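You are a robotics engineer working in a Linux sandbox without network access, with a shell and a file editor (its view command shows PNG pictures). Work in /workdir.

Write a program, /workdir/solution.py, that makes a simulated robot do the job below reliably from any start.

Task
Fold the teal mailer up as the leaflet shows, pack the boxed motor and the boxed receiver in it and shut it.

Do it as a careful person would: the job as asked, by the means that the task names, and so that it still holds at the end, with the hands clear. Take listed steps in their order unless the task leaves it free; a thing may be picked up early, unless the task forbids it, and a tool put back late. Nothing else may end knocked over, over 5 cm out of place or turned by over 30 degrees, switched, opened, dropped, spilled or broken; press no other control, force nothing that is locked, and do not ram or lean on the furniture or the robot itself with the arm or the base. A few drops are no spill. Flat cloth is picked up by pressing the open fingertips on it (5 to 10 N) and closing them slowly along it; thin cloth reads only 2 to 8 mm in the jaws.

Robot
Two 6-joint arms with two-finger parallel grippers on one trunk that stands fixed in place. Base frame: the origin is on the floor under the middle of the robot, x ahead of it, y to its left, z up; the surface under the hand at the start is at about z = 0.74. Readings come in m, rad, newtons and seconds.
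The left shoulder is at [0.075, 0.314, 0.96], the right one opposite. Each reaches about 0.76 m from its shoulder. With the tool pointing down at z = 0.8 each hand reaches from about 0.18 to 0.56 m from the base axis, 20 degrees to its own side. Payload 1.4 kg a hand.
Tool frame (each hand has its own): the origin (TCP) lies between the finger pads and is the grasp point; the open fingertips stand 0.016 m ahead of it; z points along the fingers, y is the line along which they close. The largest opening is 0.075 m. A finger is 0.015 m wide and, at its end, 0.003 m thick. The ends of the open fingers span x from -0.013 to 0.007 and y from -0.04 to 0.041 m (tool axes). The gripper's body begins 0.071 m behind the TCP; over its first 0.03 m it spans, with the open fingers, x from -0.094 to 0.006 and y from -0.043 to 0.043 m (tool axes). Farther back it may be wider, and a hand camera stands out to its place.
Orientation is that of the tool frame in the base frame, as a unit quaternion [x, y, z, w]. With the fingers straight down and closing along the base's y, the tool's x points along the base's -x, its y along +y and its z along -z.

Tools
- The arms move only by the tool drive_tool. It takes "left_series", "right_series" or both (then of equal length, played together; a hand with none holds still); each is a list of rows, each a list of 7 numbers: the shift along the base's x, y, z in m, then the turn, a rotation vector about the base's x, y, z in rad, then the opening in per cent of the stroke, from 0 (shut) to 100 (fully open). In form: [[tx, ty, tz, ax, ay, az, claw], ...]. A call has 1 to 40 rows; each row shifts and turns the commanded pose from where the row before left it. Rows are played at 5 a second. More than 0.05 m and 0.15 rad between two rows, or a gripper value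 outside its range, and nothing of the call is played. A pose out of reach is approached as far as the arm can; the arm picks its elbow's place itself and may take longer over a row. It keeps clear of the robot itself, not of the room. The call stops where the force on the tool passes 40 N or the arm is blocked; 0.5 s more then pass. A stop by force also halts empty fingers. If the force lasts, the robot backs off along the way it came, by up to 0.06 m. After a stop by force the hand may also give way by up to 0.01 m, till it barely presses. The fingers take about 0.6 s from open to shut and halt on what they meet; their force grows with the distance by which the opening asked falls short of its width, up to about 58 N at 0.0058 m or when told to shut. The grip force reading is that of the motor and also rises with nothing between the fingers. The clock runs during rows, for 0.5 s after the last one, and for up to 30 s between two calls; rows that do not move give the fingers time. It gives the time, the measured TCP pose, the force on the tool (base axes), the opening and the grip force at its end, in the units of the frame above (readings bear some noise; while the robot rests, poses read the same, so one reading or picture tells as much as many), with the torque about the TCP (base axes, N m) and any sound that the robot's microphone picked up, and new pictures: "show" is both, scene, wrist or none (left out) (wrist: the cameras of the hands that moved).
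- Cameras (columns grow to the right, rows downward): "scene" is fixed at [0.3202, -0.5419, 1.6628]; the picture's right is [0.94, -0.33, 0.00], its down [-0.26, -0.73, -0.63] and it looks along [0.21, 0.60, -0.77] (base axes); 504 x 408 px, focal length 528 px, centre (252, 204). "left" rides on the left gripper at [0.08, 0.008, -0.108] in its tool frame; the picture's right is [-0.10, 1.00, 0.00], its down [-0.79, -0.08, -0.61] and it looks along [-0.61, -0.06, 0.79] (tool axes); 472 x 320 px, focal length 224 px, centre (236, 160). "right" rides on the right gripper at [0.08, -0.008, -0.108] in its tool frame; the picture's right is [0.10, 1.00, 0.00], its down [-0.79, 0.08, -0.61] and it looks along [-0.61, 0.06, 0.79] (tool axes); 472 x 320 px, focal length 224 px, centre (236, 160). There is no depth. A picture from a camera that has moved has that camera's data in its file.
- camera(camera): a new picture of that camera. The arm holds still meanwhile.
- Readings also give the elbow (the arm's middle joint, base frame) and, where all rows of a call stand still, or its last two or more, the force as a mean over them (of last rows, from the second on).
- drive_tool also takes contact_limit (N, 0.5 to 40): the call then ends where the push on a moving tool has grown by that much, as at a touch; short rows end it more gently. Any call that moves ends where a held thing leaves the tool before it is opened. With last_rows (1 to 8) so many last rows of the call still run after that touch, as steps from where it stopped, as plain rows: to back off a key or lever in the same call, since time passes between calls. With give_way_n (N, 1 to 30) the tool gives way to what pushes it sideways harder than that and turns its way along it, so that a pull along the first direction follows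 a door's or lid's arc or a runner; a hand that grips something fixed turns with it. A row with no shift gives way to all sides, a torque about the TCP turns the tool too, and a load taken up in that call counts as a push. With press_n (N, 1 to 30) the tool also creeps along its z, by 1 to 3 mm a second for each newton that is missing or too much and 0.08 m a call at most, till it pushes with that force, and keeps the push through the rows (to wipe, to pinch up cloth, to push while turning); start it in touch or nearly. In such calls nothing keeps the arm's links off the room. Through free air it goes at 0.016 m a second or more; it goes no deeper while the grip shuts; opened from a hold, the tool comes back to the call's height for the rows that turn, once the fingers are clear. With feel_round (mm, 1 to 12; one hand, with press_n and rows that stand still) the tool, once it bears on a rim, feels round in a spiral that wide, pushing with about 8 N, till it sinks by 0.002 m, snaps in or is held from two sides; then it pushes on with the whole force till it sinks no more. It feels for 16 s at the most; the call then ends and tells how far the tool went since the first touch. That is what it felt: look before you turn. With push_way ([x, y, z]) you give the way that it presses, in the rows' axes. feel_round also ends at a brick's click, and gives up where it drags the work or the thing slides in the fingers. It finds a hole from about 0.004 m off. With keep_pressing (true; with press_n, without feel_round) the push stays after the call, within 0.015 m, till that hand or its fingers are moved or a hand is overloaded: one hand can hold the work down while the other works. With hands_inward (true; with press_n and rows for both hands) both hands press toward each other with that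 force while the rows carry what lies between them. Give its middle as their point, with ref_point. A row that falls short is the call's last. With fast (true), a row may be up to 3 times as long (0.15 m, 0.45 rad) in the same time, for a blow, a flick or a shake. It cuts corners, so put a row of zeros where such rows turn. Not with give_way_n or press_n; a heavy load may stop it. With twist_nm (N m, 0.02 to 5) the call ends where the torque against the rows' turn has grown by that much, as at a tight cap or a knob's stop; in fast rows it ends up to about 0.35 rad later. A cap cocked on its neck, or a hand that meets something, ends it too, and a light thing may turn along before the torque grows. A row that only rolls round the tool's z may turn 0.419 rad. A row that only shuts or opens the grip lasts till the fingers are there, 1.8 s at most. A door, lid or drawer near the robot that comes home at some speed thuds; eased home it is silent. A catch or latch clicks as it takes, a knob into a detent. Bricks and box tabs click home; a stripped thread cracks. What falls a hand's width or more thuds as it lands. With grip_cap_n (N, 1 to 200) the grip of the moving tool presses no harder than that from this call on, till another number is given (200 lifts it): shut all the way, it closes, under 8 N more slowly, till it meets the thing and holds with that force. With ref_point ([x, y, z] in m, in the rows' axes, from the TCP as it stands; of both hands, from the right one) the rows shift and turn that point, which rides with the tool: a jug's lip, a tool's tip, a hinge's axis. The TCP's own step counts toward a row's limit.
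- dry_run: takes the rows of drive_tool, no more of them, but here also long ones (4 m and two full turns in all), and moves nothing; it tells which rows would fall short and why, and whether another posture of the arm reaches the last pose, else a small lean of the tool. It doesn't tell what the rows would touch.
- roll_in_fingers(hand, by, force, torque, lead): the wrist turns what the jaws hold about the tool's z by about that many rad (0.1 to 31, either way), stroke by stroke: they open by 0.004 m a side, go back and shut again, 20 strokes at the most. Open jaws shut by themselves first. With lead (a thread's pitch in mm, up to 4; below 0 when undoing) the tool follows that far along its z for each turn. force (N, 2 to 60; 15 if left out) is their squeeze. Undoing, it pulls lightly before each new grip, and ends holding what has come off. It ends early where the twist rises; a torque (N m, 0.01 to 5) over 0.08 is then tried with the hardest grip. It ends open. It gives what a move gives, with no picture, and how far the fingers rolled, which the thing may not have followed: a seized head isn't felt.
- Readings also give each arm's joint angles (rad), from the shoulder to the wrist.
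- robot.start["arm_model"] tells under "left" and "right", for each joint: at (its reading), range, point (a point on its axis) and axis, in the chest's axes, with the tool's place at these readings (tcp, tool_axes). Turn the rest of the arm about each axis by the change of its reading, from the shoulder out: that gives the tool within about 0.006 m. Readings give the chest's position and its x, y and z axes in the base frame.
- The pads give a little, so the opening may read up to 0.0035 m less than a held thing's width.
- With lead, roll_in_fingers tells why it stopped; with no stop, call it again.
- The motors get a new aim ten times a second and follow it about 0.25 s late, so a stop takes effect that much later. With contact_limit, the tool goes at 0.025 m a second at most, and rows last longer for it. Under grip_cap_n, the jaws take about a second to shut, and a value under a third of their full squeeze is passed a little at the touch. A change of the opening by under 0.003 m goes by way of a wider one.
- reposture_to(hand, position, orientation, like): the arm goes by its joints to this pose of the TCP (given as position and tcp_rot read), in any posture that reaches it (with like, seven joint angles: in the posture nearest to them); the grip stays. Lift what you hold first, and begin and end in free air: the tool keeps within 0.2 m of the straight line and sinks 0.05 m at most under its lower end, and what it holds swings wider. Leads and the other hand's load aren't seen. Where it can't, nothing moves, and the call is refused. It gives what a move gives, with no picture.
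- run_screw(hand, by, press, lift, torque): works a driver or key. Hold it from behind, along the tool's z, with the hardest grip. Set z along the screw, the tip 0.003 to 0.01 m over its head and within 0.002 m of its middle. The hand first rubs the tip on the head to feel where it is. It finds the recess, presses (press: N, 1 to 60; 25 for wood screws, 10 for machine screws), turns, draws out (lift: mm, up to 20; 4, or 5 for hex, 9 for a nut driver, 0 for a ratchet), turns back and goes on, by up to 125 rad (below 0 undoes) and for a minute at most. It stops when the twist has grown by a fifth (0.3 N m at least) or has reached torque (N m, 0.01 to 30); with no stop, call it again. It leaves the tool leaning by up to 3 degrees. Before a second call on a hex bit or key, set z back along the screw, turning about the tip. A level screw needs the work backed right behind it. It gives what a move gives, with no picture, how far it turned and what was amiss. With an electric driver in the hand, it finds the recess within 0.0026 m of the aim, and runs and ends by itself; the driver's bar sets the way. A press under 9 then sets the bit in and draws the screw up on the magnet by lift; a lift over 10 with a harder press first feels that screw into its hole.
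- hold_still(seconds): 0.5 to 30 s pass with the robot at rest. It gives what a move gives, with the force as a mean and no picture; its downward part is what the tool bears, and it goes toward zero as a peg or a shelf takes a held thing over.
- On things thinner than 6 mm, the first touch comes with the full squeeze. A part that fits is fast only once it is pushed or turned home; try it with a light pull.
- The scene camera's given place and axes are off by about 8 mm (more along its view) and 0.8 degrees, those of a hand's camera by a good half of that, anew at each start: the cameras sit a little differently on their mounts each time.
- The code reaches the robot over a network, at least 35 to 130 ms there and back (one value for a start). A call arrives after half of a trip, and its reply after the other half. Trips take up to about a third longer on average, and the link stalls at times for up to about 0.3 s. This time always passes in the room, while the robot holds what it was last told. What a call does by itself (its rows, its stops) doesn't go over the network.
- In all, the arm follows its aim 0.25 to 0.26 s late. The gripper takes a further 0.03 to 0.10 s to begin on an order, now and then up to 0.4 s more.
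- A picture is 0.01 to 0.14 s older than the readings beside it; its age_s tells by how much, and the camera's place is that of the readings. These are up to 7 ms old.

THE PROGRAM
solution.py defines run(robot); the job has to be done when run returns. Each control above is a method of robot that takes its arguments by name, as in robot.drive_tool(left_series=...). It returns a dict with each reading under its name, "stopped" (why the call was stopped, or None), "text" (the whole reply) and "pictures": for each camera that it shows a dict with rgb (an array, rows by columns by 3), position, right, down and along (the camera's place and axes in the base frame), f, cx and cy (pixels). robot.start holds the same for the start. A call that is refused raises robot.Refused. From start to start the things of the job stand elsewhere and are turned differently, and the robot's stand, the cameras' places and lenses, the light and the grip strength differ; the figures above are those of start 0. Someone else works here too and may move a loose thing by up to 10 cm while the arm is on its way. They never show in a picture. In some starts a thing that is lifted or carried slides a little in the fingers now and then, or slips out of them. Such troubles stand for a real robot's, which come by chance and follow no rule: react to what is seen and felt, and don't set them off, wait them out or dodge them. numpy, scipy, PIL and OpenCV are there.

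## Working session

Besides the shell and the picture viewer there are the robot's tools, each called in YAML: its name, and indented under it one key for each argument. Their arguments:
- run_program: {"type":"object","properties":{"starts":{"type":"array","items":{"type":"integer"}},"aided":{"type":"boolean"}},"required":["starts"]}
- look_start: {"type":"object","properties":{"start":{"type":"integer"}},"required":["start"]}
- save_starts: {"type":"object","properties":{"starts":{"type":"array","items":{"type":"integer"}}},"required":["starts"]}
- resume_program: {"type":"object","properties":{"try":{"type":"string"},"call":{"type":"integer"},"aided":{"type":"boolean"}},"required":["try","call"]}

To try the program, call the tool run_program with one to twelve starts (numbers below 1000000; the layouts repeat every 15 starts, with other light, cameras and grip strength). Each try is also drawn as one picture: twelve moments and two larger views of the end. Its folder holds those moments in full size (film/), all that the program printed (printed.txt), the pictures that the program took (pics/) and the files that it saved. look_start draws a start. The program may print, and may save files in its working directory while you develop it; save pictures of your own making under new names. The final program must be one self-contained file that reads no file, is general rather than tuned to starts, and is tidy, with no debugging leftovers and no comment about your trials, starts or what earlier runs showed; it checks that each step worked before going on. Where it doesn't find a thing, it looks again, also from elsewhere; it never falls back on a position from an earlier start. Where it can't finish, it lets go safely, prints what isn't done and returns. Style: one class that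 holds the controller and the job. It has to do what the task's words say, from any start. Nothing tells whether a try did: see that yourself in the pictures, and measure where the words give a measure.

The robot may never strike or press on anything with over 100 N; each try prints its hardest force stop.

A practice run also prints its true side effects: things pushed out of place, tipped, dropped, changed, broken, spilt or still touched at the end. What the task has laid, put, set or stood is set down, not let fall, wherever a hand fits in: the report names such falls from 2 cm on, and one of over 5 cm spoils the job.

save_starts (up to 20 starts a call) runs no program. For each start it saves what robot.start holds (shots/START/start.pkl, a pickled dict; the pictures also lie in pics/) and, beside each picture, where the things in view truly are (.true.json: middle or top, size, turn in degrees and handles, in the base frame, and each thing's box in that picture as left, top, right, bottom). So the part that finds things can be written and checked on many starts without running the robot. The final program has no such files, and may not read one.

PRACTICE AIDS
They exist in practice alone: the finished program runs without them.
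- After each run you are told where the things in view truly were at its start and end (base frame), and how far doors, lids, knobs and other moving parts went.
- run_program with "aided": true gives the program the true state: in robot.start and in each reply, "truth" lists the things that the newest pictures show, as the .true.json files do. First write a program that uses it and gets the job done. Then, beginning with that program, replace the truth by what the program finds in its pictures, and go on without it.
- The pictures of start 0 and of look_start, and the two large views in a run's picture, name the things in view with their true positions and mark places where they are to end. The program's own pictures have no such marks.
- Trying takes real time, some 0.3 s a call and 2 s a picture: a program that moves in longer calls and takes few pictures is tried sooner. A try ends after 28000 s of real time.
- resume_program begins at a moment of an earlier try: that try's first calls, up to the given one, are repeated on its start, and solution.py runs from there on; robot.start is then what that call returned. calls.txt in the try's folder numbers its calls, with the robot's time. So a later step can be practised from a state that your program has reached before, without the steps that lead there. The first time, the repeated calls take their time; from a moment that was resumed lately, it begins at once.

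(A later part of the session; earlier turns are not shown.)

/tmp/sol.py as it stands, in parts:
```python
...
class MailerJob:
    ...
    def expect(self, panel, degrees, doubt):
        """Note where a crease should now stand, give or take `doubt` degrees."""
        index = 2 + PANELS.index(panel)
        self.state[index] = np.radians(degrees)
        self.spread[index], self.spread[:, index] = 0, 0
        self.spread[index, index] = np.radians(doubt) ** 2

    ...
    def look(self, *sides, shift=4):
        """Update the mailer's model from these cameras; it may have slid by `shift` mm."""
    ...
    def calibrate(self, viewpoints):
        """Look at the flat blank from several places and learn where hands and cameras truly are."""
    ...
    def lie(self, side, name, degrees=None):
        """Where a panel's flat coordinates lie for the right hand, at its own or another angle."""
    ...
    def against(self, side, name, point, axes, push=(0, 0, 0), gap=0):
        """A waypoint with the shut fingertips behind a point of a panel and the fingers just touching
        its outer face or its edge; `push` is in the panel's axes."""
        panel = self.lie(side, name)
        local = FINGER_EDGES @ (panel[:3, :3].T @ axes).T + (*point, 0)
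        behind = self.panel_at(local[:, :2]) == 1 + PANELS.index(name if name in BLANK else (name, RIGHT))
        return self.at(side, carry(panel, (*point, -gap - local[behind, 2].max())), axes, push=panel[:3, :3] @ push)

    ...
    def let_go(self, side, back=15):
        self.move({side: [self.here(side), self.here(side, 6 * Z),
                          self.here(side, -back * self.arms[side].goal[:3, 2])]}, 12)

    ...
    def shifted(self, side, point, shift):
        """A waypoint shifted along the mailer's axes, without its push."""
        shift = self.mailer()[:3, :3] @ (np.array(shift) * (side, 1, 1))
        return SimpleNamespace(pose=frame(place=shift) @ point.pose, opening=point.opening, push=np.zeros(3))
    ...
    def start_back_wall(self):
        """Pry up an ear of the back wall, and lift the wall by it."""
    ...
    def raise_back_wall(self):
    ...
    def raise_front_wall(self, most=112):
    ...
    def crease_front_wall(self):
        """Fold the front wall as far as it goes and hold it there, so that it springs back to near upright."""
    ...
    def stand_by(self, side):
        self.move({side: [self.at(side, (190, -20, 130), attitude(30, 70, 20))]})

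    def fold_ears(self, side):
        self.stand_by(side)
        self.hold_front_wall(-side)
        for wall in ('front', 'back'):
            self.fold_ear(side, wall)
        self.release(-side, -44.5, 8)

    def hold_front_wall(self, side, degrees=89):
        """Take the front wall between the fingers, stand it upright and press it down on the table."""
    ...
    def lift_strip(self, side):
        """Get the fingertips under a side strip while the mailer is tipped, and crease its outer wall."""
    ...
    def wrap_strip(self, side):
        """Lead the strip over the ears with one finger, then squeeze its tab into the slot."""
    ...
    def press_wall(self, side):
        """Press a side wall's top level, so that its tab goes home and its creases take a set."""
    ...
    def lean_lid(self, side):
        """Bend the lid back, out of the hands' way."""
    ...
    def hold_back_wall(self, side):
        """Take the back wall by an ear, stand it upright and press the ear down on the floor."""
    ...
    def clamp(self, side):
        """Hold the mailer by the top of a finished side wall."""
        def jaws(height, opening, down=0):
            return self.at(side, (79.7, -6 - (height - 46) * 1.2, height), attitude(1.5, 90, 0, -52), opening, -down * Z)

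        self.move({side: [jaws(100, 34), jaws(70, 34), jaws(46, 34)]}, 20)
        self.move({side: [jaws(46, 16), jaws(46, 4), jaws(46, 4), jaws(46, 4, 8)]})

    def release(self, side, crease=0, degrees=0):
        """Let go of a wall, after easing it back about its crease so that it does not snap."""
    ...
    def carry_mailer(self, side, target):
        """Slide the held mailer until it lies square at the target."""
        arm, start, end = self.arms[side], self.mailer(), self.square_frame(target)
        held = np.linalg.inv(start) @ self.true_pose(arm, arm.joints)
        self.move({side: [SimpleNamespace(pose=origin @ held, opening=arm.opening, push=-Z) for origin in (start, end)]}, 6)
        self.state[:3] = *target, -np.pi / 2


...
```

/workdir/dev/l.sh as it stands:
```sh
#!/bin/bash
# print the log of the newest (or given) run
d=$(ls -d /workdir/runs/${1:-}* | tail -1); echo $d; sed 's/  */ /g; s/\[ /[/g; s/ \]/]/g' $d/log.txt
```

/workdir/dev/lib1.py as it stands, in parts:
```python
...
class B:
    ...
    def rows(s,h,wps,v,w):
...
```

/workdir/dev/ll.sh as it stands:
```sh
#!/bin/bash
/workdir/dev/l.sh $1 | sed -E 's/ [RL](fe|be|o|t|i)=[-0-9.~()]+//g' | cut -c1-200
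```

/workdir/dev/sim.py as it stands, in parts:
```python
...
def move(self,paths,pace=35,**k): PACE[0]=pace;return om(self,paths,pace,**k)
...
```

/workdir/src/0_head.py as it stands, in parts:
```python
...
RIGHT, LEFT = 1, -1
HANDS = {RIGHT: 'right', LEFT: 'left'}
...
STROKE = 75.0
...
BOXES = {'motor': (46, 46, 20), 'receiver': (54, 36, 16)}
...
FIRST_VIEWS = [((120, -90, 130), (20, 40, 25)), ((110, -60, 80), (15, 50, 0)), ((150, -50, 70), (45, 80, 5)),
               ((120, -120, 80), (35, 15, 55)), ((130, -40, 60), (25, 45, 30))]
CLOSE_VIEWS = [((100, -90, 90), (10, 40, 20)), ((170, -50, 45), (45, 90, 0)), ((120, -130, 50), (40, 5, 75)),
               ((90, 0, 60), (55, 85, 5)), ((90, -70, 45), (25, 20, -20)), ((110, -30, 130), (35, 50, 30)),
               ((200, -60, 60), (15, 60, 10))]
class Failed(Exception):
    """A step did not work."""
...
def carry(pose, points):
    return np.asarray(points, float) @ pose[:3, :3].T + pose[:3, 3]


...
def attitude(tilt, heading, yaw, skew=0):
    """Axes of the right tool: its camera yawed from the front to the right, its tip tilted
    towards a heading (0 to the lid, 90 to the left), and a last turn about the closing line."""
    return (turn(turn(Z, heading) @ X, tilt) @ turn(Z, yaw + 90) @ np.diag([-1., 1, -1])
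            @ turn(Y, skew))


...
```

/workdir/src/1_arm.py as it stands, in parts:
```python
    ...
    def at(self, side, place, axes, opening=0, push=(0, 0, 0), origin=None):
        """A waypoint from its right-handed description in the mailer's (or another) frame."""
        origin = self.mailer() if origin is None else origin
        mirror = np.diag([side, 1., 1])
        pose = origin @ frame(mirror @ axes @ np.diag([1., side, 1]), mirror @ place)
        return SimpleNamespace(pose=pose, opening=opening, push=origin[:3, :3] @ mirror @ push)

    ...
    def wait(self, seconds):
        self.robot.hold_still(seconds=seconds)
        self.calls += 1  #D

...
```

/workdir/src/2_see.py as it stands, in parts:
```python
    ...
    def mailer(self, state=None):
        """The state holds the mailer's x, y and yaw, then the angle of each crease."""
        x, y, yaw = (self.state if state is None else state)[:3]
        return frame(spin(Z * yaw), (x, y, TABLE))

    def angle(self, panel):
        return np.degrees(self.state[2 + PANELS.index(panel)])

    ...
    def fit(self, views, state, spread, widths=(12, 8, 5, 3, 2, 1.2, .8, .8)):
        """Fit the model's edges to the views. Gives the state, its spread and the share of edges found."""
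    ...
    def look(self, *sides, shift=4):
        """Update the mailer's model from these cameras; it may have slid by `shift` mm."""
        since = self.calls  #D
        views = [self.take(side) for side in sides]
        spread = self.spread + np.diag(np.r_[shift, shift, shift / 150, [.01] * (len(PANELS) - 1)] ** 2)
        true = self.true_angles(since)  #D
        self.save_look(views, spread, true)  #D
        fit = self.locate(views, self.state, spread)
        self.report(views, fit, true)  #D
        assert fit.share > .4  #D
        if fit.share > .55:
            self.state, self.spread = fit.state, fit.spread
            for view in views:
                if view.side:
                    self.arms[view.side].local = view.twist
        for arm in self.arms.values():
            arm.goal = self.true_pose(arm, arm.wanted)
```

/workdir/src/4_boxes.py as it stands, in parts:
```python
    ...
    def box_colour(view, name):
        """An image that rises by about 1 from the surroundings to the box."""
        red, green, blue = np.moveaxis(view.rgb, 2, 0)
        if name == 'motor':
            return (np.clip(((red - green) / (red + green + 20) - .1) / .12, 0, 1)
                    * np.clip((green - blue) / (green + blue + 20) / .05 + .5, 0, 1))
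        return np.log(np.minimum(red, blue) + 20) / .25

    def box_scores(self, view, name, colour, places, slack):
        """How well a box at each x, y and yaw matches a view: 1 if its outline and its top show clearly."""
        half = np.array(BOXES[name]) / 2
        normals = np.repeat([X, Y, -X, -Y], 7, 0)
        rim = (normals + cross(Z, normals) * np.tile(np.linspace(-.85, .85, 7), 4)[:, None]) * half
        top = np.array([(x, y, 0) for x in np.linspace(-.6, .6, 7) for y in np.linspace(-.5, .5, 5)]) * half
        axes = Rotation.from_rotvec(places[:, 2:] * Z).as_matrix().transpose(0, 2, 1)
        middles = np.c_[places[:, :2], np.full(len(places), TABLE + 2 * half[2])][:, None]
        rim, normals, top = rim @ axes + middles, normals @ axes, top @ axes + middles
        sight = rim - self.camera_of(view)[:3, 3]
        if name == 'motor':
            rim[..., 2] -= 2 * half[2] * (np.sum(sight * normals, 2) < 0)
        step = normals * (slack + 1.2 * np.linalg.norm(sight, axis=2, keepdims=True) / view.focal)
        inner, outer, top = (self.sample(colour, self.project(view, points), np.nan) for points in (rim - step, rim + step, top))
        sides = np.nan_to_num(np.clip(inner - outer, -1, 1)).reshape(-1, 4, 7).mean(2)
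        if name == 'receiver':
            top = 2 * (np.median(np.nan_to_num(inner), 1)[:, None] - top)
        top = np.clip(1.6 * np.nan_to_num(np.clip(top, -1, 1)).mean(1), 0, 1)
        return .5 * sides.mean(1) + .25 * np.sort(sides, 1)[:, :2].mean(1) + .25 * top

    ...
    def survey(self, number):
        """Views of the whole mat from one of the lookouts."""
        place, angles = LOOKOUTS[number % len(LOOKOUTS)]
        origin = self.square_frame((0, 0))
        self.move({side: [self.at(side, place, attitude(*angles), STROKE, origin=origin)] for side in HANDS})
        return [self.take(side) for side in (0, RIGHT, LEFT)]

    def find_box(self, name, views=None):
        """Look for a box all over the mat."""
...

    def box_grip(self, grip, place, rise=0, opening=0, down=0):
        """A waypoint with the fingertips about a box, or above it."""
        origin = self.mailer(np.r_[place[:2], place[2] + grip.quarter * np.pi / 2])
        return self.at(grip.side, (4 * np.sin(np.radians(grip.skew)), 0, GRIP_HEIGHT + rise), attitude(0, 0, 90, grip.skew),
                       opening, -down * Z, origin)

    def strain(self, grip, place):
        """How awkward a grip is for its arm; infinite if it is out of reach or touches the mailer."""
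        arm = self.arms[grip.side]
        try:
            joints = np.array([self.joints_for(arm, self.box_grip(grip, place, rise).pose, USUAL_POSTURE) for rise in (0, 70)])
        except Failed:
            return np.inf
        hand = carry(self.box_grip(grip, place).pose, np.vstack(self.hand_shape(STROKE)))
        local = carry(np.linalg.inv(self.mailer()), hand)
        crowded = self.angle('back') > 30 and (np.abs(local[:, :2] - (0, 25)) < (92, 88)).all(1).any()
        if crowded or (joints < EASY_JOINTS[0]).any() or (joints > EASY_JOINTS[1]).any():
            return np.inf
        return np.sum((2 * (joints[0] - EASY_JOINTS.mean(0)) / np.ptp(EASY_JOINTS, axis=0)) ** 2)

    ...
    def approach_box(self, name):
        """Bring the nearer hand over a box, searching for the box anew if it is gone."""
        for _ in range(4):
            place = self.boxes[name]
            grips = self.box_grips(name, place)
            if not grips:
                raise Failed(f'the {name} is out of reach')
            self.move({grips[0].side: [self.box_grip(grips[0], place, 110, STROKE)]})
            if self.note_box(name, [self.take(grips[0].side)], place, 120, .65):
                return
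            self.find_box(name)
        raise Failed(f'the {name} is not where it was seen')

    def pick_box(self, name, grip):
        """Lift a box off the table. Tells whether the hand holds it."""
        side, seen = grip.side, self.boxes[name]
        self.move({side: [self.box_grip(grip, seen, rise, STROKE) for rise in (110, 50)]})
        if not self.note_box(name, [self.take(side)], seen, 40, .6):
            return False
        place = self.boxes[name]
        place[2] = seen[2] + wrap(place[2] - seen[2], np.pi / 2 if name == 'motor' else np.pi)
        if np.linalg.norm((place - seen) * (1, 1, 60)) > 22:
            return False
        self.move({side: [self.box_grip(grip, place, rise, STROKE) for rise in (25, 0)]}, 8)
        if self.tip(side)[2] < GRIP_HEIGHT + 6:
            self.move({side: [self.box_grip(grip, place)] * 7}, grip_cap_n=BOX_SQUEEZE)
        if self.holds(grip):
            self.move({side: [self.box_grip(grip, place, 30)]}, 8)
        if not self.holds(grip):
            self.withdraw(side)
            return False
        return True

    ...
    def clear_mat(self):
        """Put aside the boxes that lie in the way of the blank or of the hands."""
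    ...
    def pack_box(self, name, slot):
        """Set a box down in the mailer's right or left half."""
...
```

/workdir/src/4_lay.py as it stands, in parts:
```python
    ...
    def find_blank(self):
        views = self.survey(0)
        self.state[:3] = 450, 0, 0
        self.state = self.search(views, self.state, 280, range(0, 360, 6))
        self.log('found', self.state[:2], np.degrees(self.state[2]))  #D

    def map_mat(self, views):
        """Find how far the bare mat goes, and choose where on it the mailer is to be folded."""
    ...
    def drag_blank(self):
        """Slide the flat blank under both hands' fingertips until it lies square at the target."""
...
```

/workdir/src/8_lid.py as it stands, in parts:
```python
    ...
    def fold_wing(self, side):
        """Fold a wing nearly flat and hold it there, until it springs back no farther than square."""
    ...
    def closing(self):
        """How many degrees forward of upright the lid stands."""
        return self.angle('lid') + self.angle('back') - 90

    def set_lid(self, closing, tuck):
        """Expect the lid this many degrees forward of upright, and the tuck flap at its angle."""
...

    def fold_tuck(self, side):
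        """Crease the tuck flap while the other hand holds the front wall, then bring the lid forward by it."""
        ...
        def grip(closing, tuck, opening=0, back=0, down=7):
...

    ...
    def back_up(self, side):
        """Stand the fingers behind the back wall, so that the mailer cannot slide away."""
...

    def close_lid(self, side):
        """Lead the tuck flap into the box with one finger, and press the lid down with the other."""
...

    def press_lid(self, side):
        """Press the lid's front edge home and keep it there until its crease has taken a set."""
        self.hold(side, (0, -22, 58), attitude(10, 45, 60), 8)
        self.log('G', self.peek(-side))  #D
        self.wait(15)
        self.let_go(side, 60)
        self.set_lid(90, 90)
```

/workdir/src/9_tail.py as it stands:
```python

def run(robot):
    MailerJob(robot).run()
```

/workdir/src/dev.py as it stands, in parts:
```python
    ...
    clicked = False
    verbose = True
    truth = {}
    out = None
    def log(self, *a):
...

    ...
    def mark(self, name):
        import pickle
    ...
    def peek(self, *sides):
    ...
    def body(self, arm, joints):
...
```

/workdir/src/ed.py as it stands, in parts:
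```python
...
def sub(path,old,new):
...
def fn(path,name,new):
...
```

View /workdir/pics/a.png

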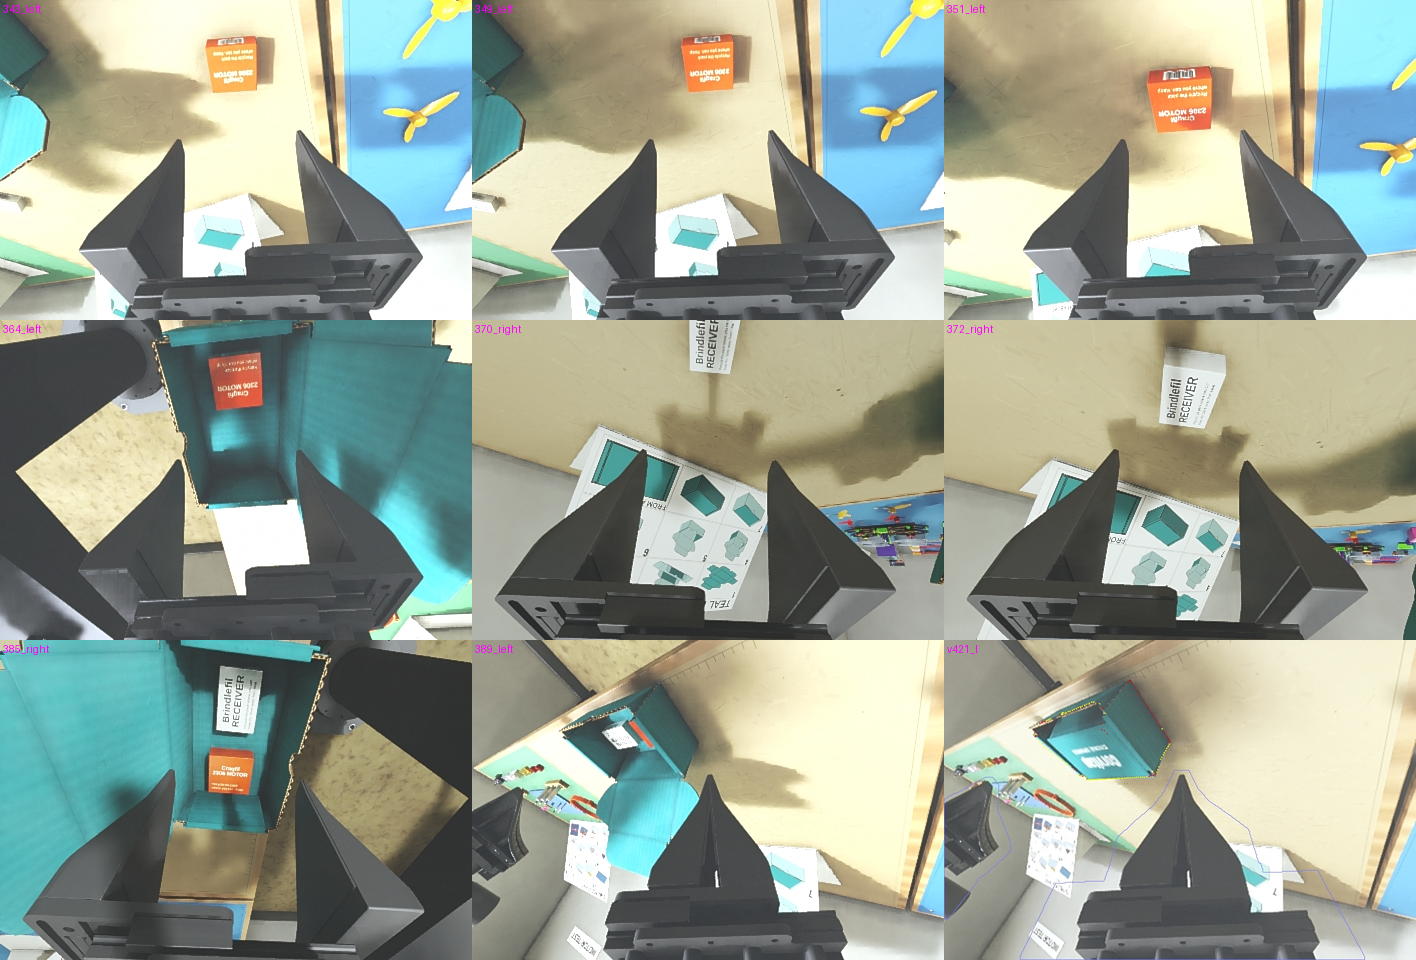

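```bash
cd /workdir; python3 - <<'E'
from PIL import Image;import numpy as np
for f in ('343','349'):
    a=np.array(Image.open(f'/workdir/runs/094_start11/pics/{f}_left.png').convert('RGB'));print(a[86,214:256:6].tolist(),a[66,[205,208,210,212,254,256,258,262]].tolist())
E
```

```text
[[255, 186, 93], [255, 184, 89], [255, 181, 88], [255, 182, 88], [255, 182, 87], [254, 181, 86], [255, 184, 90]] [[245, 232, 195], [249, 202, 131], [254, 185, 91], [255, 184, 89], [255, 184, 92], [226, 150, 93], [151, 115, 91], [155, 129, 105]]
[[198, 163, 121], [255, 136, 65], [255, 141, 67], [255, 145, 68], [254, 147, 68], [255, 154, 72], [255, 157, 74]] [[163, 143, 114], [154, 136, 109], [152, 128, 102], [218, 137, 93], [251, 153, 75], [251, 154, 74], [255, 156, 75], [146, 97, 70]]
```

```bash
cd /workdir/src; cat > x/a.py <<'E'
def exp(j):
    R,L=RIGHT,LEFT
    j.verbose=True
    j.look(R,L);j.expect('lid',103,3);j.expect('tuck',74,3)
    def pads(back,front,force,gap=0):
        j.expect('back',back,3);j.expect('front',front,3)
        return {L:j.against(L,'back',(0,90),attitude(54,90,0),force*Z,gap),R:j.against(R,'front',(20,-88),attitude(32,25,75,-12),force*Z,gap)}
    p=pads(79,79,0,8)
    j.move({L:[j.shifted(L,p[L],(110,20,70)),j.shifted(L,p[L],(0,12,0))],R:[j.shifted(R,p[R],(15,-20,50)),j.shifted(R,p[R],(0,-8,0))]})
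    for top,force,secs in ((92,2,3),(93,5,25),(95,9,30)):
        seq=[pads(79,79,0,5),pads(79,79,.5),pads(top,top,force)]
        j.move({s:[q[s] for q in seq] for s in HANDS},2)
        j.log('in',j.peek(R,L));j.wait(secs);j.log('in2',j.peek(R,L))
        seq=[pads(88,88,.5),pads(79,79,0,8)]
        j.move({s:[q[s] for q in seq] for s in HANDS},2)
        j.log('out',j.peek(R,L));j.wait(8);j.log('out2',j.peek(R,L,0))
E
./mk.py a.py 094 shut; C=1 python3 ../dev/sim.py | cut -c1-200 | tail
```

```text
resume runs/094_start11 421
423 ['run:1839', 'exp:1828'] l:Lo1@15/18s76 l:back0@17/18s54 l:lid1@17/18s54 l:Lbe5@16/18s76 l:Lt2@17/18s76 l:Li7@16/18s72 l:Lw7@17/18s63
425 ['run:1839', 'exp:1831'] r:front-1@3/10s13 l:back-1@5/11s54 l:lid-1@3/11s54 l:Lbe4@4/11s76 l:Lw4@3/11s63 l:Lo1@1/11s76 l:Lt3@0/11s76 l:Li7@0/11s72
427 ['run:1839', 'exp:1828'] AIMGAP 20@11/12 l:Lo1@9/12s76 l:Lt2@11/12s76 l:back1@11/12s54 l:Lbe6@11/12s76 l:lid1@11/12s54 l:Li7@10/12s72 l:Lw7@11/12s63
429 ['run:1839', 'exp:1831'] r:front-1@0/11s14 l:back-1@6/12s54 l:lid-1@4/12s54 l:Lbe4@5/12s76 l:Lw4@4/12s63 l:Lo1@2/12s76 l:Lt2@0/12s76 l:Li7@0/12s72
431 ['run:1839', 'exp:1828'] AIMGAP 13@12/13 l:Lo1@10/13s76 l:Lt1@11/13s76 l:back1@12/13s54 l:Lbe6@12/13s76 l:Li7@10/13s72 l:lid1@12/13s54
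433 ['run:1839', 'exp:1831'] AIMGAP 21@0/12 r:front-1@4/11s13 l:back-1@6/12s54 l:lid-1@4/12s54 l:Lbe4@5/12s76 l:Lw4@4/12s63 l:Lo1@2/12s76 l:Lt2@0/12s76 l:Li7@0/12s72
ok t=24
```

```bash
cd /workdir/src; sed -i 's/(0,90),attitude(54,90,0)/(15,92),attitude(50,90,0,16)/' x/a.py; ./mk.py a.py 094 shut; C=1 python3 ../dev/sim.py | cut -c1-200 | tail
```

```text
resume runs/094_start11 421
                                                          ~~^^^^^^^^^^^^^^^^^^^^^
  File "/workdir/solution.py", line 299, in move
    plans = {side: self.plan(self.arms[side], path, pace) for side, path in paths.items()}
                   ~~~~~~~~~^^^^^^^^^^^^^^^^^^^^^^^^^^^^^
  File "/workdir/solution.py", line 282, in plan
    joints = self.joints_for(arm, pose, after.wanted)
  File "/workdir/solution.py", line 246, in joints_for
    raise Failed(f'the {arm.name} hand cannot reach its place')
<run_path>.Failed: the left hand cannot reach its place
```

```bash
cd /workdir/src; sed -i 's/(15,92),attitude(50,90,0,16)/(22,90),attitude(42,90,0,3)/; s/(20,-88),attitude(32,25,75,-12)/(0,-88),attitude(38,40,75,-12)/' x/a.py; ./mk.py a.py 094 shut; C=1 python3 ../dev/sim.py | cut -c1-200 | tail
```

```text
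resume runs/094_start11 421
423 ['run:1839', 'exp:1828'] l:back2@16/17s21 l:lid1@16/17s21
425 ['run:1839', 'exp:1831'] r:front-1@0/10s14 l:back-1@1/11s13 l:lid-1@1/11s21
427 ['run:1839', 'exp:1828'] AIMGAP 20@11/12 l:back2@11/12s21 l:lid2@11/12s21
429 ['run:1839', 'exp:1831'] r:front-1@0/10s14 l:back-1@1/11s13 l:lid-1@1/11s21
431 ['run:1839', 'exp:1828'] AIMGAP 15@12/13 l:back2@12/13s21 l:lid2@12/13s21
433 ['run:1839', 'exp:1831'] AIMGAP 21@0/12 r:front-1@1/11s14 l:back-1@2/12s13 l:lid-1@2/12s21
ok t=23
```

resume_program:
  try: "runs/094_start11"
  call: 421
  aided: true

```text
start 11: the program ran to its end; ended at 960 s after 42 calls; force stops 0; side effects: none; picture: runs/095_start11/film.png
truly, at the start (base frame, m): teal mailer middle [0.485, -0.05, 0.741], turned -88.0 degrees; boxed motor middle [0.521, 0.229, 0.75], turned -107.0 degrees; teal mailer inside top [0.489, -0.05, 0.743], turned -88.0 degrees; boxed receiver middle [0.601, -0.247, 0.748], turned -136.0 degrees; stubby aerial middle [0.418, 0.51, 0.761], turned -90.0 degrees; pink drone battery middle [0.42, 0.42, 0.753], turned -93.0 degrees; red thumb nut middle [0.416, -0.503, 0.747], turned -90.0 degrees; red thumb nut middle [0.416, -0.555, 0.747], turned -90.0 degrees; purple thumb nut middle [0.418, 0.563, 0.748], turned -90.0 degrees; guard post middle [0.49, -0.515, 0.784], turned -90.0 degrees; guard post middle [0.49, -0.56, 0.784], turned -90.0 degrees; brass spacer block middle [0.416, -0.635, 0.746], turned -87.0 degrees; guard post middle [0.49, -0.605, 0.784], turned -90.0 degrees; yellow push-on propeller middle [0.548, 0.408, 0.748], turned -39.0 degrees; red push-on propeller middle [0.548, 0.533, 0.748], turned -70.0 degrees; top plate middle [0.418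, 0.725, 0.746], turned -88.0 degrees
truly, at the end (base frame, m): teal mailer middle [0.411, -0.02, 0.741], turned -70.0 degrees; teal mailer back wall middle [0.455, -0.004, 0.77], turned to 86.7 degrees (shut 90.0, open 0.0); teal mailer front wall middle [0.37, -0.035, 0.77], turned to 91.3 degrees (shut 90.0, open 0.0); teal mailer tuck flap middle [0.374, -0.033, 0.77], turned to 83.5 degrees (shut 90.0, open 0.0); teal mailer lid middle [0.416, -0.018, 0.797], turned to 95.6 degrees (shut 90.0, open 0.0); teal mailer left back ear middle [0.41, 0.064, 0.769], turned to 89.3 degrees (shut 90.0, open 0.0); teal mailer left lid wing middle [0.393, 0.049, 0.776], turned to 91.3 degrees (shut 90.0, open 0.0); teal mailer left inner wall middle [0.386, 0.052, 0.771], turned to 94.6 degrees (shut 90.0, open 0.0); teal mailer left wall top middle [0.384, 0.055, 0.799], turned to 84.6 degrees (shut 90.0, open 0.0); teal mailer left outer wall middle [0.383, 0.059, 0.77], turned to 89.5 degrees (shut 90.0, open 0.0); teal mailer right lid wing middle [0.441, -0.086, 0.776], turned to 90.1 degrees (shut 90.0, open 0.0); teal mailer right inner wall middle [0.437, -0.092, 0.771], turned to 94.5 degrees (shut 90.0, open 0.0); teal mailer right wall top middle [0.438, -0.096, 0.799], turned to 84.7 degrees (shut 90.0, open 0.0); teal mailer right outer wall middle [0.44, -0.099, 0.77], turned to 89.5 degrees (shut 90.0, open 0.0); leaflet middle [0.87, -0.03, 0.873], turned -83.0 degrees; yellow push-on propeller middle [0.548, 0.408, 0.748], turned -39.0 degrees
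truly, parts that move: teal mailer left wall top turns from 90 (shut) to 0 (open) degrees: 85.1 at the start, 84.6 to 85.1 on the way, 84.6 at the end; teal mailer right wall top turns from 90 (shut) to 0 (open) degrees: 85.2 at the start, 84.7 to 85.2 on the way, 84.7 at the end; teal mailer right lid wing turns from 90 (shut) to 0 (open) degrees: 0 at the start, 0 to 153.8 on the way, 90.1 at the end; teal mailer left front ear turns from 90 (shut) to 0 (open) degrees: 89.2 at the start, 89.2 to 89.2 on the way, 89.2 at the end; teal mailer left lid wing turns from 90 (shut) to 0 (open) degrees: 0 at the start, 0 to 154.3 on the way, 91.3 at the end; teal mailer left outer wall turns from 90 (shut) to 0 (open) degrees: 89.4 at the start, 89.4 to 89.5 on the way, 89.5 at the end; teal mailer right outer wall turns from 90 (shut) to 0 (open) degrees: 89.4 at the start, 89.3 to 89.5 on the way, 89.5 at the end; teal mailer right front ear turns from 90 (shut) to 0 (open) degrees: 89.2 at the start, 89.2 to 89.4 on the way, 89.4 at the end
```

```bash
cd /workdir; dev/ll.sh
```

```text
/workdir/runs/095_start11
423 LOOK [1, -1] 0.63/338 [405.2 -5.7] -88.2 d [-0.2 0.3] front=79 back=81 lid=95 tuck=74 Rw=91(90) Lw=91(91)
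424 l [21.3 82.5 43.9] e [-0.7 0.6 1.] F [-0.2 0.2 -0.3] w0
424 r [1. -72.8 40.9] e [1. -0.4 -1.] F [-0.6 0.5 -0.6] w0
425 r [0.8 -53.2 40.2] e [0.8 -6.5 -4.9] F [-0.7 3.5 -0.8] w0
425 l [24.3 58.6 45.5] e [2.3 8.1 -1.7] F [0. -3.7 -0.3] w0
427 in [0.409, -0.02, 0.744] -86.0 front=79.3 back=78.9 lid=103.5 tuck=73.9 Lw=91.3
430 in2 [0.409, -0.02, 0.744] -86.0 front=79.6 back=79.0 lid=103.2 tuck=74.1 Lw=91.3
431 r [0.2 -64.9 42.] e [0.2 -0.5 0.1] F [-1.5 1.5 -2.8] w0
431 l [21.8 71.5 43.7] e [-0.2 1.5 0.8] F [-0.4 0.1 -0.4] w0
433 out [0.407, -0.022, 0.741] -83.0 front=79.6 back=79.1 lid=103.2 tuck=74.2 Lw=91.3
437 out2 [0.407, -0.022, 0.741] -83.0 front=79.6 back=79.1 lid=103.2 tuck=74.2 Lw=91.3
438 r [2.5 -46.9 43.2] e [2.5 -1. -2.] F [-0.3 5. -0.8] w0
438 l [23.9 50. 43.4] e [1.9 0.4 -3.9] F [-0.2 -5.5 -0.6] w0
440 in [0.405, -0.022, 0.742] -79.0 front=91.3 back=79.5 lid=102.8 tuck=75.4 Lw=91.3
443 in2 [0.405, -0.022, 0.741] -79.0 front=91.3 back=83.7 lid=98.6 tuck=80.2 Lw=91.3
444 r [1.1 -64.6 42.3] e [1.1 -0.1 0.3] F [-1.1 1. -2.5] w0
444 l [22.9 69.7 42.3] e [0.9 -0.3 -0.6] F [-0.1 -0. 0.] w0
446 out [0.406, -0.022, 0.741] -79.0 front=91.3 back=83.8 lid=98.5 tuck=80.2 Lw=91.3
450 out2 [0.406, -0.022, 0.741] -79.0 front=91.3 back=83.8 lid=98.5 tuck=80.2 Lw=91.3
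451 r [5.8 -41.3 44.6] e [5.8 3.2 -0.6] F [-1.7 9.3 -2.6] w0
451 l [24.8 44.7 40.9] e [2.8 -3.4 -6.6] F [0.5 -9.2 0.7] w0
453 in [0.41, -0.021, 0.741] -72.0 front=91.3 back=89.2 lid=93.0 tuck=86.5 Rw=90.1 Lw=91.3
456 in2 [0.411, -0.02, 0.741] -70.0 front=91.3 back=89.2 lid=93.0 tuck=86.5 Rw=90.1 Lw=91.3
457 r [1.7 -65.6 41.4] e [1.7 -1.1 -0.5] F [-1.6 1.6 -3.5] w0
457 l [22.6 69.2 43.5] e [0.6 -0.7 0.6] F [-0.2 0. -0.1] w0
459 out [0.411, -0.02, 0.741] -70.0 front=91.3 back=86.7 lid=95.6 tuck=83.5 Rw=90.1 Lw=91.3
463 out2 [0.411, -0.02, 0.741] -70.0 front=91.3 back=86.7 lid=95.6 tuck=83.5 Rw=90.1 Lw=91.3
```

```bash
cd /workdir/src
python3 - <<'E'
from ed import *
sub('4_boxes.py',"""            return (np.clip(((red - green) / (red + green + 20) - .1) / .12, 0, 1)
                    * np.clip((green - blue) / (green + blue + 20) / .05 + .5, 0, 1))
""","""            orange = np.log((red + 15) ** 2 / (green + 15) / (blue + 15))
            return np.clip(2 * orange - 1.3, 0, 3) * np.clip((green - blue) / (green + blue + 20) / .05 + .5, 0, 1)
""")
sub('4_boxes.py',"""        if name == 'receiver':
            top = 2 * (np.median(np.nan_to_num(inner), 1)[:, None] - top)
""","""        if name == 'motor':
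            top = top - np.median(np.nan_to_num(outer), 1)[:, None]
        else:
            top = 2 * (np.median(np.nan_to_num(inner), 1)[:, None] - top)
""")
sub('4_boxes.py',"def box_grip(self, grip, place, rise=0, opening=0, down=0):","def box_grip(self, grip, place, rise=0, opening=0, down=0, back=0):")
sub('4_boxes.py',"(4 * np.sin(np.radians(grip.skew)), 0,","(back + 4 * np.sin(np.radians(grip.skew)), 0,")
sub('4_boxes.py',"self.move({grips[0].side: [self.box_grip(grips[0], place, 110, STROKE)]})","self.move({grips[0].side: [self.box_grip(grips[0], place, 110, STROKE, back=5 - grips[0].skew)]})")
sub('4_boxes.py',"[self.box_grip(grip, seen, rise, STROKE) for rise in (110, 50)]","[self.box_grip(grip, seen, rise, STROKE) for rise in (90, 50)]")
sub('4_boxes.py',"for rise in (0, 70)]","for rise in (0, 90)]")
fn('8_lid.py','press_lid','''    def square_up(self):
        """Squeeze the front and back walls upright; their ears stick in the side walls and keep them so."""
        def pads(front, back, force=0, gap=0):
            self.expect('front', front, 3)
            self.expect('back', back, 3)
            place = carry(self.lie(RIGHT, 'front'), (4, -89, -4 - gap))
            return {RIGHT: self.at(RIGHT, place, attitude(0, 0, 0, -55), 50, force * Y),
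                    LEFT: self.against(LEFT, 'back', (-6, 93), attitude(42, 90, 0, 3), force * Z, gap)}

        def go(pace, *steps):
            self.move({side: [step[side] for step in steps] for side in HANDS}, pace)

        front, back, lid = (self.angle(name) for name in ('front', 'back', 'lid'))
        near = pads(front, back, gap=12)
        above = {RIGHT: self.shifted(RIGHT, near[RIGHT], (30, 0, 60)), LEFT: self.shifted(LEFT, near[LEFT], (60, 15, 70))}
        go(35, above, near)
        go(3, pads(front, back, gap=4), pads(front, back, .5), pads(92, 92, 8))
        self.log('squeezed', self.peek(RIGHT, LEFT))  #D
        self.wait(15)
        go(3, pads(90, 90, 3), pads(90, 90), pads(90, 88, gap=18))
        go(35, above)
        self.set_lid(90, 85)
''')
E
cat > 8_run.py <<'E'

    # ---- The job ----

    def require(self, done, what):
        if not done:
            raise Failed(what)

    def inspect(self, shift=8):
        self.move({side: [self.at(side, (190, -20, 130), attitude(30, 70, 20))] for side in HANDS})
        self.look(RIGHT, LEFT, shift=shift)

    def lay_out(self):
        self.find_blank()
        self.calibrate(FIRST_VIEWS)
        self.mark('cal1')  #D
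        views = self.survey(1)
        self.map_mat(views + self.survey(2))
        for name in BOXES:
            self.find_box(name, views)
        self.clear_mat()
        self.mark('cleared')  #D
        self.drag_blank()
        self.calibrate(CLOSE_VIEWS)

    def raise_walls(self):
        self.start_back_wall()
        self.require(self.angle('back') > 8, 'the back wall did not lift')
        self.raise_back_wall()
        self.require(self.angle('back') > 40, 'the back wall is not up')
        self.mark('back')  #D
        self.raise_front_wall()
        self.require(self.angle('front') > 40, 'the front wall is not up')
        self.crease_front_wall()
        self.require(self.angle('front') > 76, 'the front wall is not upright')

    def fold_all_ears(self):
        for side in HANDS:
            self.fold_ears(side)
        self.inspect()
        self.require(all(self.angle((name, side)) > 78 for name in ('front ear', 'back ear') for side in HANDS), 'an ear is not in')

    def lift_strips(self):
        for side in HANDS:
            self.lift_strip(side)
            self.let_go(-side, 110)
            self.require(self.angle(('outer', side)) > 25, 'a side wall is not up')
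        self.inspect()

    def close_right(self):
        self.hold_back_wall(LEFT)
        self.look(RIGHT, shift=6)
        self.lean_lid(RIGHT)
        self.stand_by(RIGHT)
        self.look(RIGHT)
        self.wrap_strip(RIGHT)
        self.look(RIGHT)
        self.press_wall(RIGHT)
        self.stand_by(RIGHT)
        self.release(LEFT, 44.5, -10)
        self.expect('back', 79, 5)
        self.inspect()
        self.require(self.clicked, 'the right tab did not click')

    def close_left(self):
        self.clamp(RIGHT)
        self.look(LEFT)
        self.wrap_strip(LEFT)
        self.look(LEFT)
        self.press_wall(LEFT)
        self.stand_by(LEFT)
        self.carry_mailer(RIGHT, (410, 0))
        self.release(RIGHT)
        self.inspect()
        self.require(self.clicked, 'the left tab did not click')

    def pack(self):
        slot = LEFT if self.boxes['motor'][1] > self.boxes['receiver'][1] else RIGHT
        self.pack_box('motor', slot)
        self.inspect()
        self.pack_box('receiver', -slot)
        self.inspect()

    def fold_flaps(self):
        self.hold_front_wall(LEFT, self.angle('front'))
        self.look(RIGHT)
        self.fold_wing(RIGHT)
        self.stand_by(RIGHT)
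        self.release(LEFT)
        self.inspect()
        self.hold_front_wall(RIGHT, self.angle('front'))
        self.look(LEFT)
        self.fold_wing(LEFT)
        self.fold_tuck(LEFT)
        self.inspect()

    def shut(self):
        back = self.back_up(LEFT)
        self.look(RIGHT, shift=3)
        self.close_lid(RIGHT)
        self.move({LEFT: back})
        self.inspect()
        self.require(self.closing() > 75, 'the lid did not stay shut')

    def finish(self):
        self.square_up()
        self.inspect()

    def run(self, first=0):
        steps = [self.lay_out, self.raise_walls, self.fold_all_ears, self.lift_strips, self.close_right, self.close_left,
                 self.pack, self.fold_flaps, self.shut, self.finish]
        for number, step in list(enumerate(steps))[first:]:
            try:
                step()
            except Failed as reason:
                print('Not done:', reason)
                self.log('FAILED', step.__name__, reason, getattr(MailerJob, 'unreach', '') if 'reach' in str(reason) else '')  #D
                return
            self.mark(f's{number + 1}')  #D
        self.log('END', self.peek(RIGHT, LEFT, 0))  #D
E
python3 - <<'E'
from ed import *
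sub('2_see.py',"        assert fit.share > .4  #D\n","")
sub('dev.py',"    verbose = True\n","    verbose = False\n")
E
python3 ../dev/bx.py $(seq 0 14) | awk '{print $1,$3,$4,$5,$6,$7,$8,$9}' | grep -E "MISS|m 0\.[0-7]|bad 0\.[5-9]"
cat > x/b.py <<'E'
def exp(j):
    j.square_up()
E
./mk.py b.py 094 shut; C=1 python3 ../dev/sim.py | cut -c1-200 | tail
```

```text
0l m 0.32 y 32 bad | r
1l m 0.31 y -3 bad | r
2l m 1.00 y -2 bad 0.53(576,-297) |
7l m 0.15 y-15 bad | r -
8s m MISS bad 0.31(533,-418) | r 0.95
8r m - bad 0.51(522,-469) | r 0.96
9s m MISS bad 0.36(656,-520) | r 0.84
9l m 0.29 y 2 bad | r
10r m - bad 0.37(498,-448) | r MISS
12r m - bad 0.52(534,-501) | r 0.58
14s m 0.56 y -2 bad 0.54(621,-518) |
14l m 0.96 y -1 bad 0.52(613,-509) |
resume runs/094_start11 421
422 ['exp:1953', 'square_up:1628', 'go:1623'] rBODY 157 J3 2.45
423 ['exp:1953', 'square_up:1629', 'go:1623'] GAP 4@4/9 AIMGAP 2@6/9 l:back1@8/9s14 l:lid2@8/9s21 rBODY 160 J3 2.30
425 ['exp:1953', 'square_up:1632', 'go:1623'] GAP 3@2/10 AIMGAP 3@0/10 l:back-1@1/10s14 l:lid1@1/10s21 rBODY 157 J3 2.31
426 ['exp:1953', 'square_up:1633', 'go:1623'] rBODY 160 J3 2.39
ok t=10
```

```bash
cd /workdir/src; sed -i "s/'back', (-6, 93), attitude(42, 90, 0, 3)/'back', (-4, 88), attitude(0, 0, 90, -33)/; s/self.shifted(LEFT, near\[LEFT\], (60, 15, 70))/self.shifted(LEFT, near[LEFT], (20, 5, 60))/" 8_lid.py; ./mk.py b.py 094 shut; C=1 python3 ../dev/sim.py | cut -c1-200 | tail; ./mk.py; cat > ../dev/o.sh <<'E'
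#!/bin/bash
# overview of a multi-start run: o.sh RUN [grep pattern] [tail lines]
for d in /workdir/runs/$1*; do echo "== $(basename $d)"; sed 's/  */ /g; s/\[ /[/g; s/ \]/]/g' $d/log.txt | grep -E "${2:-.}" | tail -${3:-400} | cut -c1-${W:-190}; done
E
chmod +x ../dev/o.sh
```

```text
resume runs/094_start11 421
422 ['exp:1953', 'square_up:1628', 'go:1623'] rBODY 157 J3 2.45
423 ['exp:1953', 'square_up:1629', 'go:1623'] AIMGAP -10@9/10 l:back1@9/10s21 l:lid0@9/10s21 rBODY 160 J3 2.30
425 ['exp:1953', 'square_up:1632', 'go:1623'] AIMGAP 1@0/10 l:back-1@0/10s14 l:lid-0@1/10s21 rBODY 157 J3 2.31
426 ['exp:1953', 'square_up:1633', 'go:1623'] rBODY 160 J3 2.39
ok t=10
```

```bash
cd /workdir/src; cat > x/b.py <<'E'
def exp(j):
    from scipy.spatial import cKDTree
    ot=type(j).trace
    def tr(self,paths):
        Mi=np.linalg.inv(self.mailer())
        a,b=[self.body(arm,arm.rows[-1][1]) for arm in self.arms.values()]
        for i in (0,1):
            for k in (0,1):
                d,n=cKDTree(a[i]).query(b[k]);m=d.argmin()
                if d[m]-36*(i+k)<25: print(self.calls,i,k,round(d[m]-36*(i+k)),carry(Mi,a[i][n[m]]).round(),carry(Mi,b[k][m]).round())
    type(j).trace=tr
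    j.square_up()
E
./mk.py b.py 094 shut; python3 ../dev/sim.py | cut -c1-200 | tail
```

```text
resume runs/094_start11 421
423 0 0 1 [-32. -28. 117.] [-32. -28. 117.]
423 0 1 -10 [-13. -13. 182.] [-15.  14. 183.]
ok t=10
```

```bash
cd /workdir/src; sed -i "s/'back', (-4, 88), attitude(0, 0, 90, -33)/'back', (-4, 93), attitude(14, 180, 90, -38)/; s/pads(92, 92, 8)/pads(92, 92, 6.5)/; s/attitude(0, 0, 0, -55), 50/attitude(0, 0, 0, -57), 50/" 8_lid.py; ./mk.py b.py 094 shut; python3 ../dev/sim.py | cut -c1-200 | tail; echo 'def exp(j): j.square_up()' > x/b.py; ./mk.py b.py 094 shut; C=1 python3 ../dev/sim.py | cut -c1-200 | tail
```

```text
resume runs/094_start11 421
423 0 0 4 [-24. -24. 124.] [-27. -24. 121.]
ok t=10
resume runs/094_start11 421
422 ['exp:1952', 'square_up:1628', 'go:1623'] rBODY 157 J3 2.48
423 ['exp:1952', 'square_up:1629', 'go:1623'] AIMGAP 4@8/9 l:back0@8/9s14 l:lid0@8/9s14 rBODY 160 J3 2.32
425 ['exp:1952', 'square_up:1632', 'go:1623'] AIMGAP 19@0/10 l:back-0@2/10s14 l:lid-1@1/10s14 rBODY 157 J3 2.33
426 ['exp:1952', 'square_up:1633', 'go:1623'] rBODY 160 J3 2.41
ok t=10
```

```bash
cd /workdir/src; for v in "0,0,0,-57 14,180,90,-52" "20,90,0,-57 14,180,90,-50" "20,90,0,-57 0,180,90,-50" "30,90,0,-55 10,180,90,-45" "20,90,0,-57 50,90,0,0"; do set -- $v; python3 - "$1" "$2" <<'E'
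import re,sys
s=open('8_lid.py').read()
s=re.sub(r"self.at\(RIGHT, place, attitude\([^)]*\), \d+",f"self.at(RIGHT, place, attitude({sys.argv[1].replace(',',', ')}), 40",s)
s=re.sub(r"'back', \(-4, 93\), attitude\([^)]*\)",f"'back', (-4, 93), attitude({sys.argv[2].replace(',',', ')})",s)
open('8_lid.py','w').write(s)
E
echo $v; ./mk.py b.py 094 shut >/dev/null; C=1 python3 ../dev/sim.py | cut -c1-160 | grep -E "^423|Fail|UNRE"; done
```

```text
0,0,0,-57 14,180,90,-52
423 ['exp:1952', 'square_up:1629', 'go:1623'] AIMGAP 7@8/9 l:back0@8/9s14 l:lid1@8/9s21 rBODY 160 J3 2.32
20,90,0,-57 14,180,90,-50
423 ['exp:1952', 'square_up:1629', 'go:1623'] AIMGAP 5@8/9 l:back0@8/9s14 l:lid1@8/9s21 rBODY 160 J3 2.55
20,90,0,-57 0,180,90,-50
423 ['exp:1952', 'square_up:1629', 'go:1623'] AIMGAP 1@9/10 l:back0@9/10s21 l:lid-0@9/10s21 rBODY 160 J3 2.55
30,90,0,-55 10,180,90,-45
423 ['exp:1952', 'square_up:1629', 'go:1623'] rJ3 0.11 AIMGAP 4@8/9 l:back0@8/9s14 l:lid1@8/9s14 rBODY 160 J3 2.63
20,90,0,-57 50,90,0,0
423 ['exp:1952', 'square_up:1629', 'go:1623'] AIMGAP 14@8/9 l:Lo3@7/9s76 l:back5@8/9s76 l:Lbe7@7/9s76 l:Lt4@8/9s76 l:lid4@8/9s54 l:Li9@8/9s76 rBODY 160 J3 2.55
```

```bash
cd /workdir/src; python3 - <<'E'
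import re
s=open('8_lid.py').read()
a=s.index("            place = carry(self.lie(RIGHT, 'front'), (4");b=s.index("        def go(pace, *steps):\n            self.move({side: [step")
s=s[:a]+"""            return {RIGHT: self.against(RIGHT, 'front', (20, -92), attitude(38, 40, 75, -12), force * Z, gap),
                    LEFT: self.against(LEFT, 'back', (-22, 92), attitude(14, 180, 90, -38), force * Z, gap)}

"""+s[b:]
open('8_lid.py','w').write(s)
E
./mk.py b.py 094 shut >/dev/null; C=1 python3 ../dev/sim.py | cut -c1-160;  sed -i "s/(-22, 92), attitude(14, 180, 90, -38)/(-22, 92), attitude(35, 90, 0, 3)/; s/near\[LEFT\], (20, 5, 60)/near[LEFT], (60, 5, 70)/" 8_lid.py; ./mk.py b.py 094 shut >/dev/null; C=1 python3 ../dev/sim.py | cut -c1-160
```

```text
423 ['exp:1951', 'square_up:1628', 'go:1622'] AIMGAP 1@9/10 l:back-0@8/9s14 l:lid0@8/9s14
425 ['exp:1951', 'square_up:1631', 'go:1622'] AIMGAP 17@0/10 l:back-1@2/10s14 l:lid-1@0/10s14
ok t=11
423 ['exp:1951', 'square_up:1628', 'go:1622'] AIMGAP 2@9/10 l:back1@8/9s14 l:lid1@8/9s14
425 ['exp:1951', 'square_up:1631', 'go:1622'] AIMGAP 4@0/10 l:back-1@1/10s14 l:lid-1@0/10s14
ok t=11
```

```bash
cd /workdir/src; for v in "-20,-92 52,15,85,-12 16,93 50,90,0,3" "-20,-92 50,25,75,-12 16,93 50,90,0,3" "-20,-92 50,35,80,-20 16,93 46,90,0,3" "-20,-92 45,25,80,-25 16,93 50,90,0,6" "-20,-92 50,10,90,-30 16,93 50,90,0,6" "20,-92 50,25,80,-12 -24,93 45,90,0,6"; do set -- $v; python3 - $v <<'E'
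import re,sys
a=[x.replace(',',', ') for x in sys.argv[1:]]
s=open('8_lid.py').read()
s=re.sub(r"RIGHT, 'front', \([^)]*\), attitude\([^)]*\)",f"RIGHT, 'front', ({a[0]}), attitude({a[1]})",s)
s=re.sub(r"LEFT, 'back', \([^)]*\), attitude\([^)]*\)",f"LEFT, 'back', ({a[2]}), attitude({a[3]})",s)
open('8_lid.py','w').write(s)
E
echo $v; ./mk.py b.py 094 shut >/dev/null; C=1 python3 ../dev/sim.py | sed 's/\[.*\]//' | cut -c1-160 | grep -E "^42[23]|Fail|UNRE"; done
```

```text
-20,-92 52,15,85,-12 16,93 50,90,0,3
422  rBODY 153 J3 2.56
423  AIMGAP 12@8/9 l:back1@8/9s21 l:lid4@8/9s45 l:Lt6@8/9s54 l:Li6@8/9s54 rBODY 156 J3 2.44
-20,-92 50,25,75,-12 16,93 50,90,0,3
422  rBODY 172 J3 2.62
423  AIMGAP 13@8/9 l:back1@8/9s21 l:lid4@8/9s45 l:Lt6@8/9s54 l:Li6@8/9s54 rBODY 175 J3 2.51
-20,-92 50,35,80,-20 16,93 46,90,0,3
422  rJ3 -0.01
423  rJ3 0.10 AIMGAP 6@8/9 l:back1@8/9s14 l:lid2@8/9s21
-20,-92 45,25,80,-25 16,93 50,90,0,6
422  rJ3 0.03
423  AIMGAP 10@8/9 l:back3@8/9s21
-20,-92 50,10,90,-30 16,93 50,90,0,6
422  rJ3 0.03 rBODY 173 J3 2.72
423  AIMGAP 14@8/9 l:back3@8/9s21 rBODY 176 J3 2.60
20,-92 50,25,80,-12 -24,93 45,90,0,6
422  rJ3 0.01 rBODY 184 J3 2.74
423  rJ3 0.09 AIMGAP 12@8/9 rBODY 187 J3 2.65
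```

```bash
cd /workdir/src; python3 - "-20,-90" "50,25,75,-12" "17,94" "50,90,0,5" <<'E'
import re,sys
a=[x.replace(',',', ') for x in sys.argv[1:]]
s=open('8_lid.py').read()
s=re.sub(r"RIGHT, 'front', \([^)]*\), attitude\([^)]*\)",f"RIGHT, 'front', ({a[0]}), attitude({a[1]})",s)
s=re.sub(r"LEFT, 'back', \([^)]*\), attitude\([^)]*\)",f"LEFT, 'back', ({a[2]}), attitude({a[3]})",s)
s=s.replace("near[RIGHT], (30, 0, 60)","near[RIGHT], (30, 5, 60)")
open('8_lid.py','w').write(s)
E
./mk.py b.py 094 shut >/dev/null; C=1 python3 ../dev/sim.py | sed 's/\[.*\]//' | cut -c1-160; ./mk.py
```

```text
422  rBODY 173 J3 2.61
423  AIMGAP 14@8/9 l:back1@8/9s14 l:lid2@8/9s21 rBODY 176 J3 2.51
425  l:back-1@0/10s14 l:lid-1@0/10s21 rBODY 174 J3 2.53
426  rBODY 181 J3 2.61
ok t=11
```

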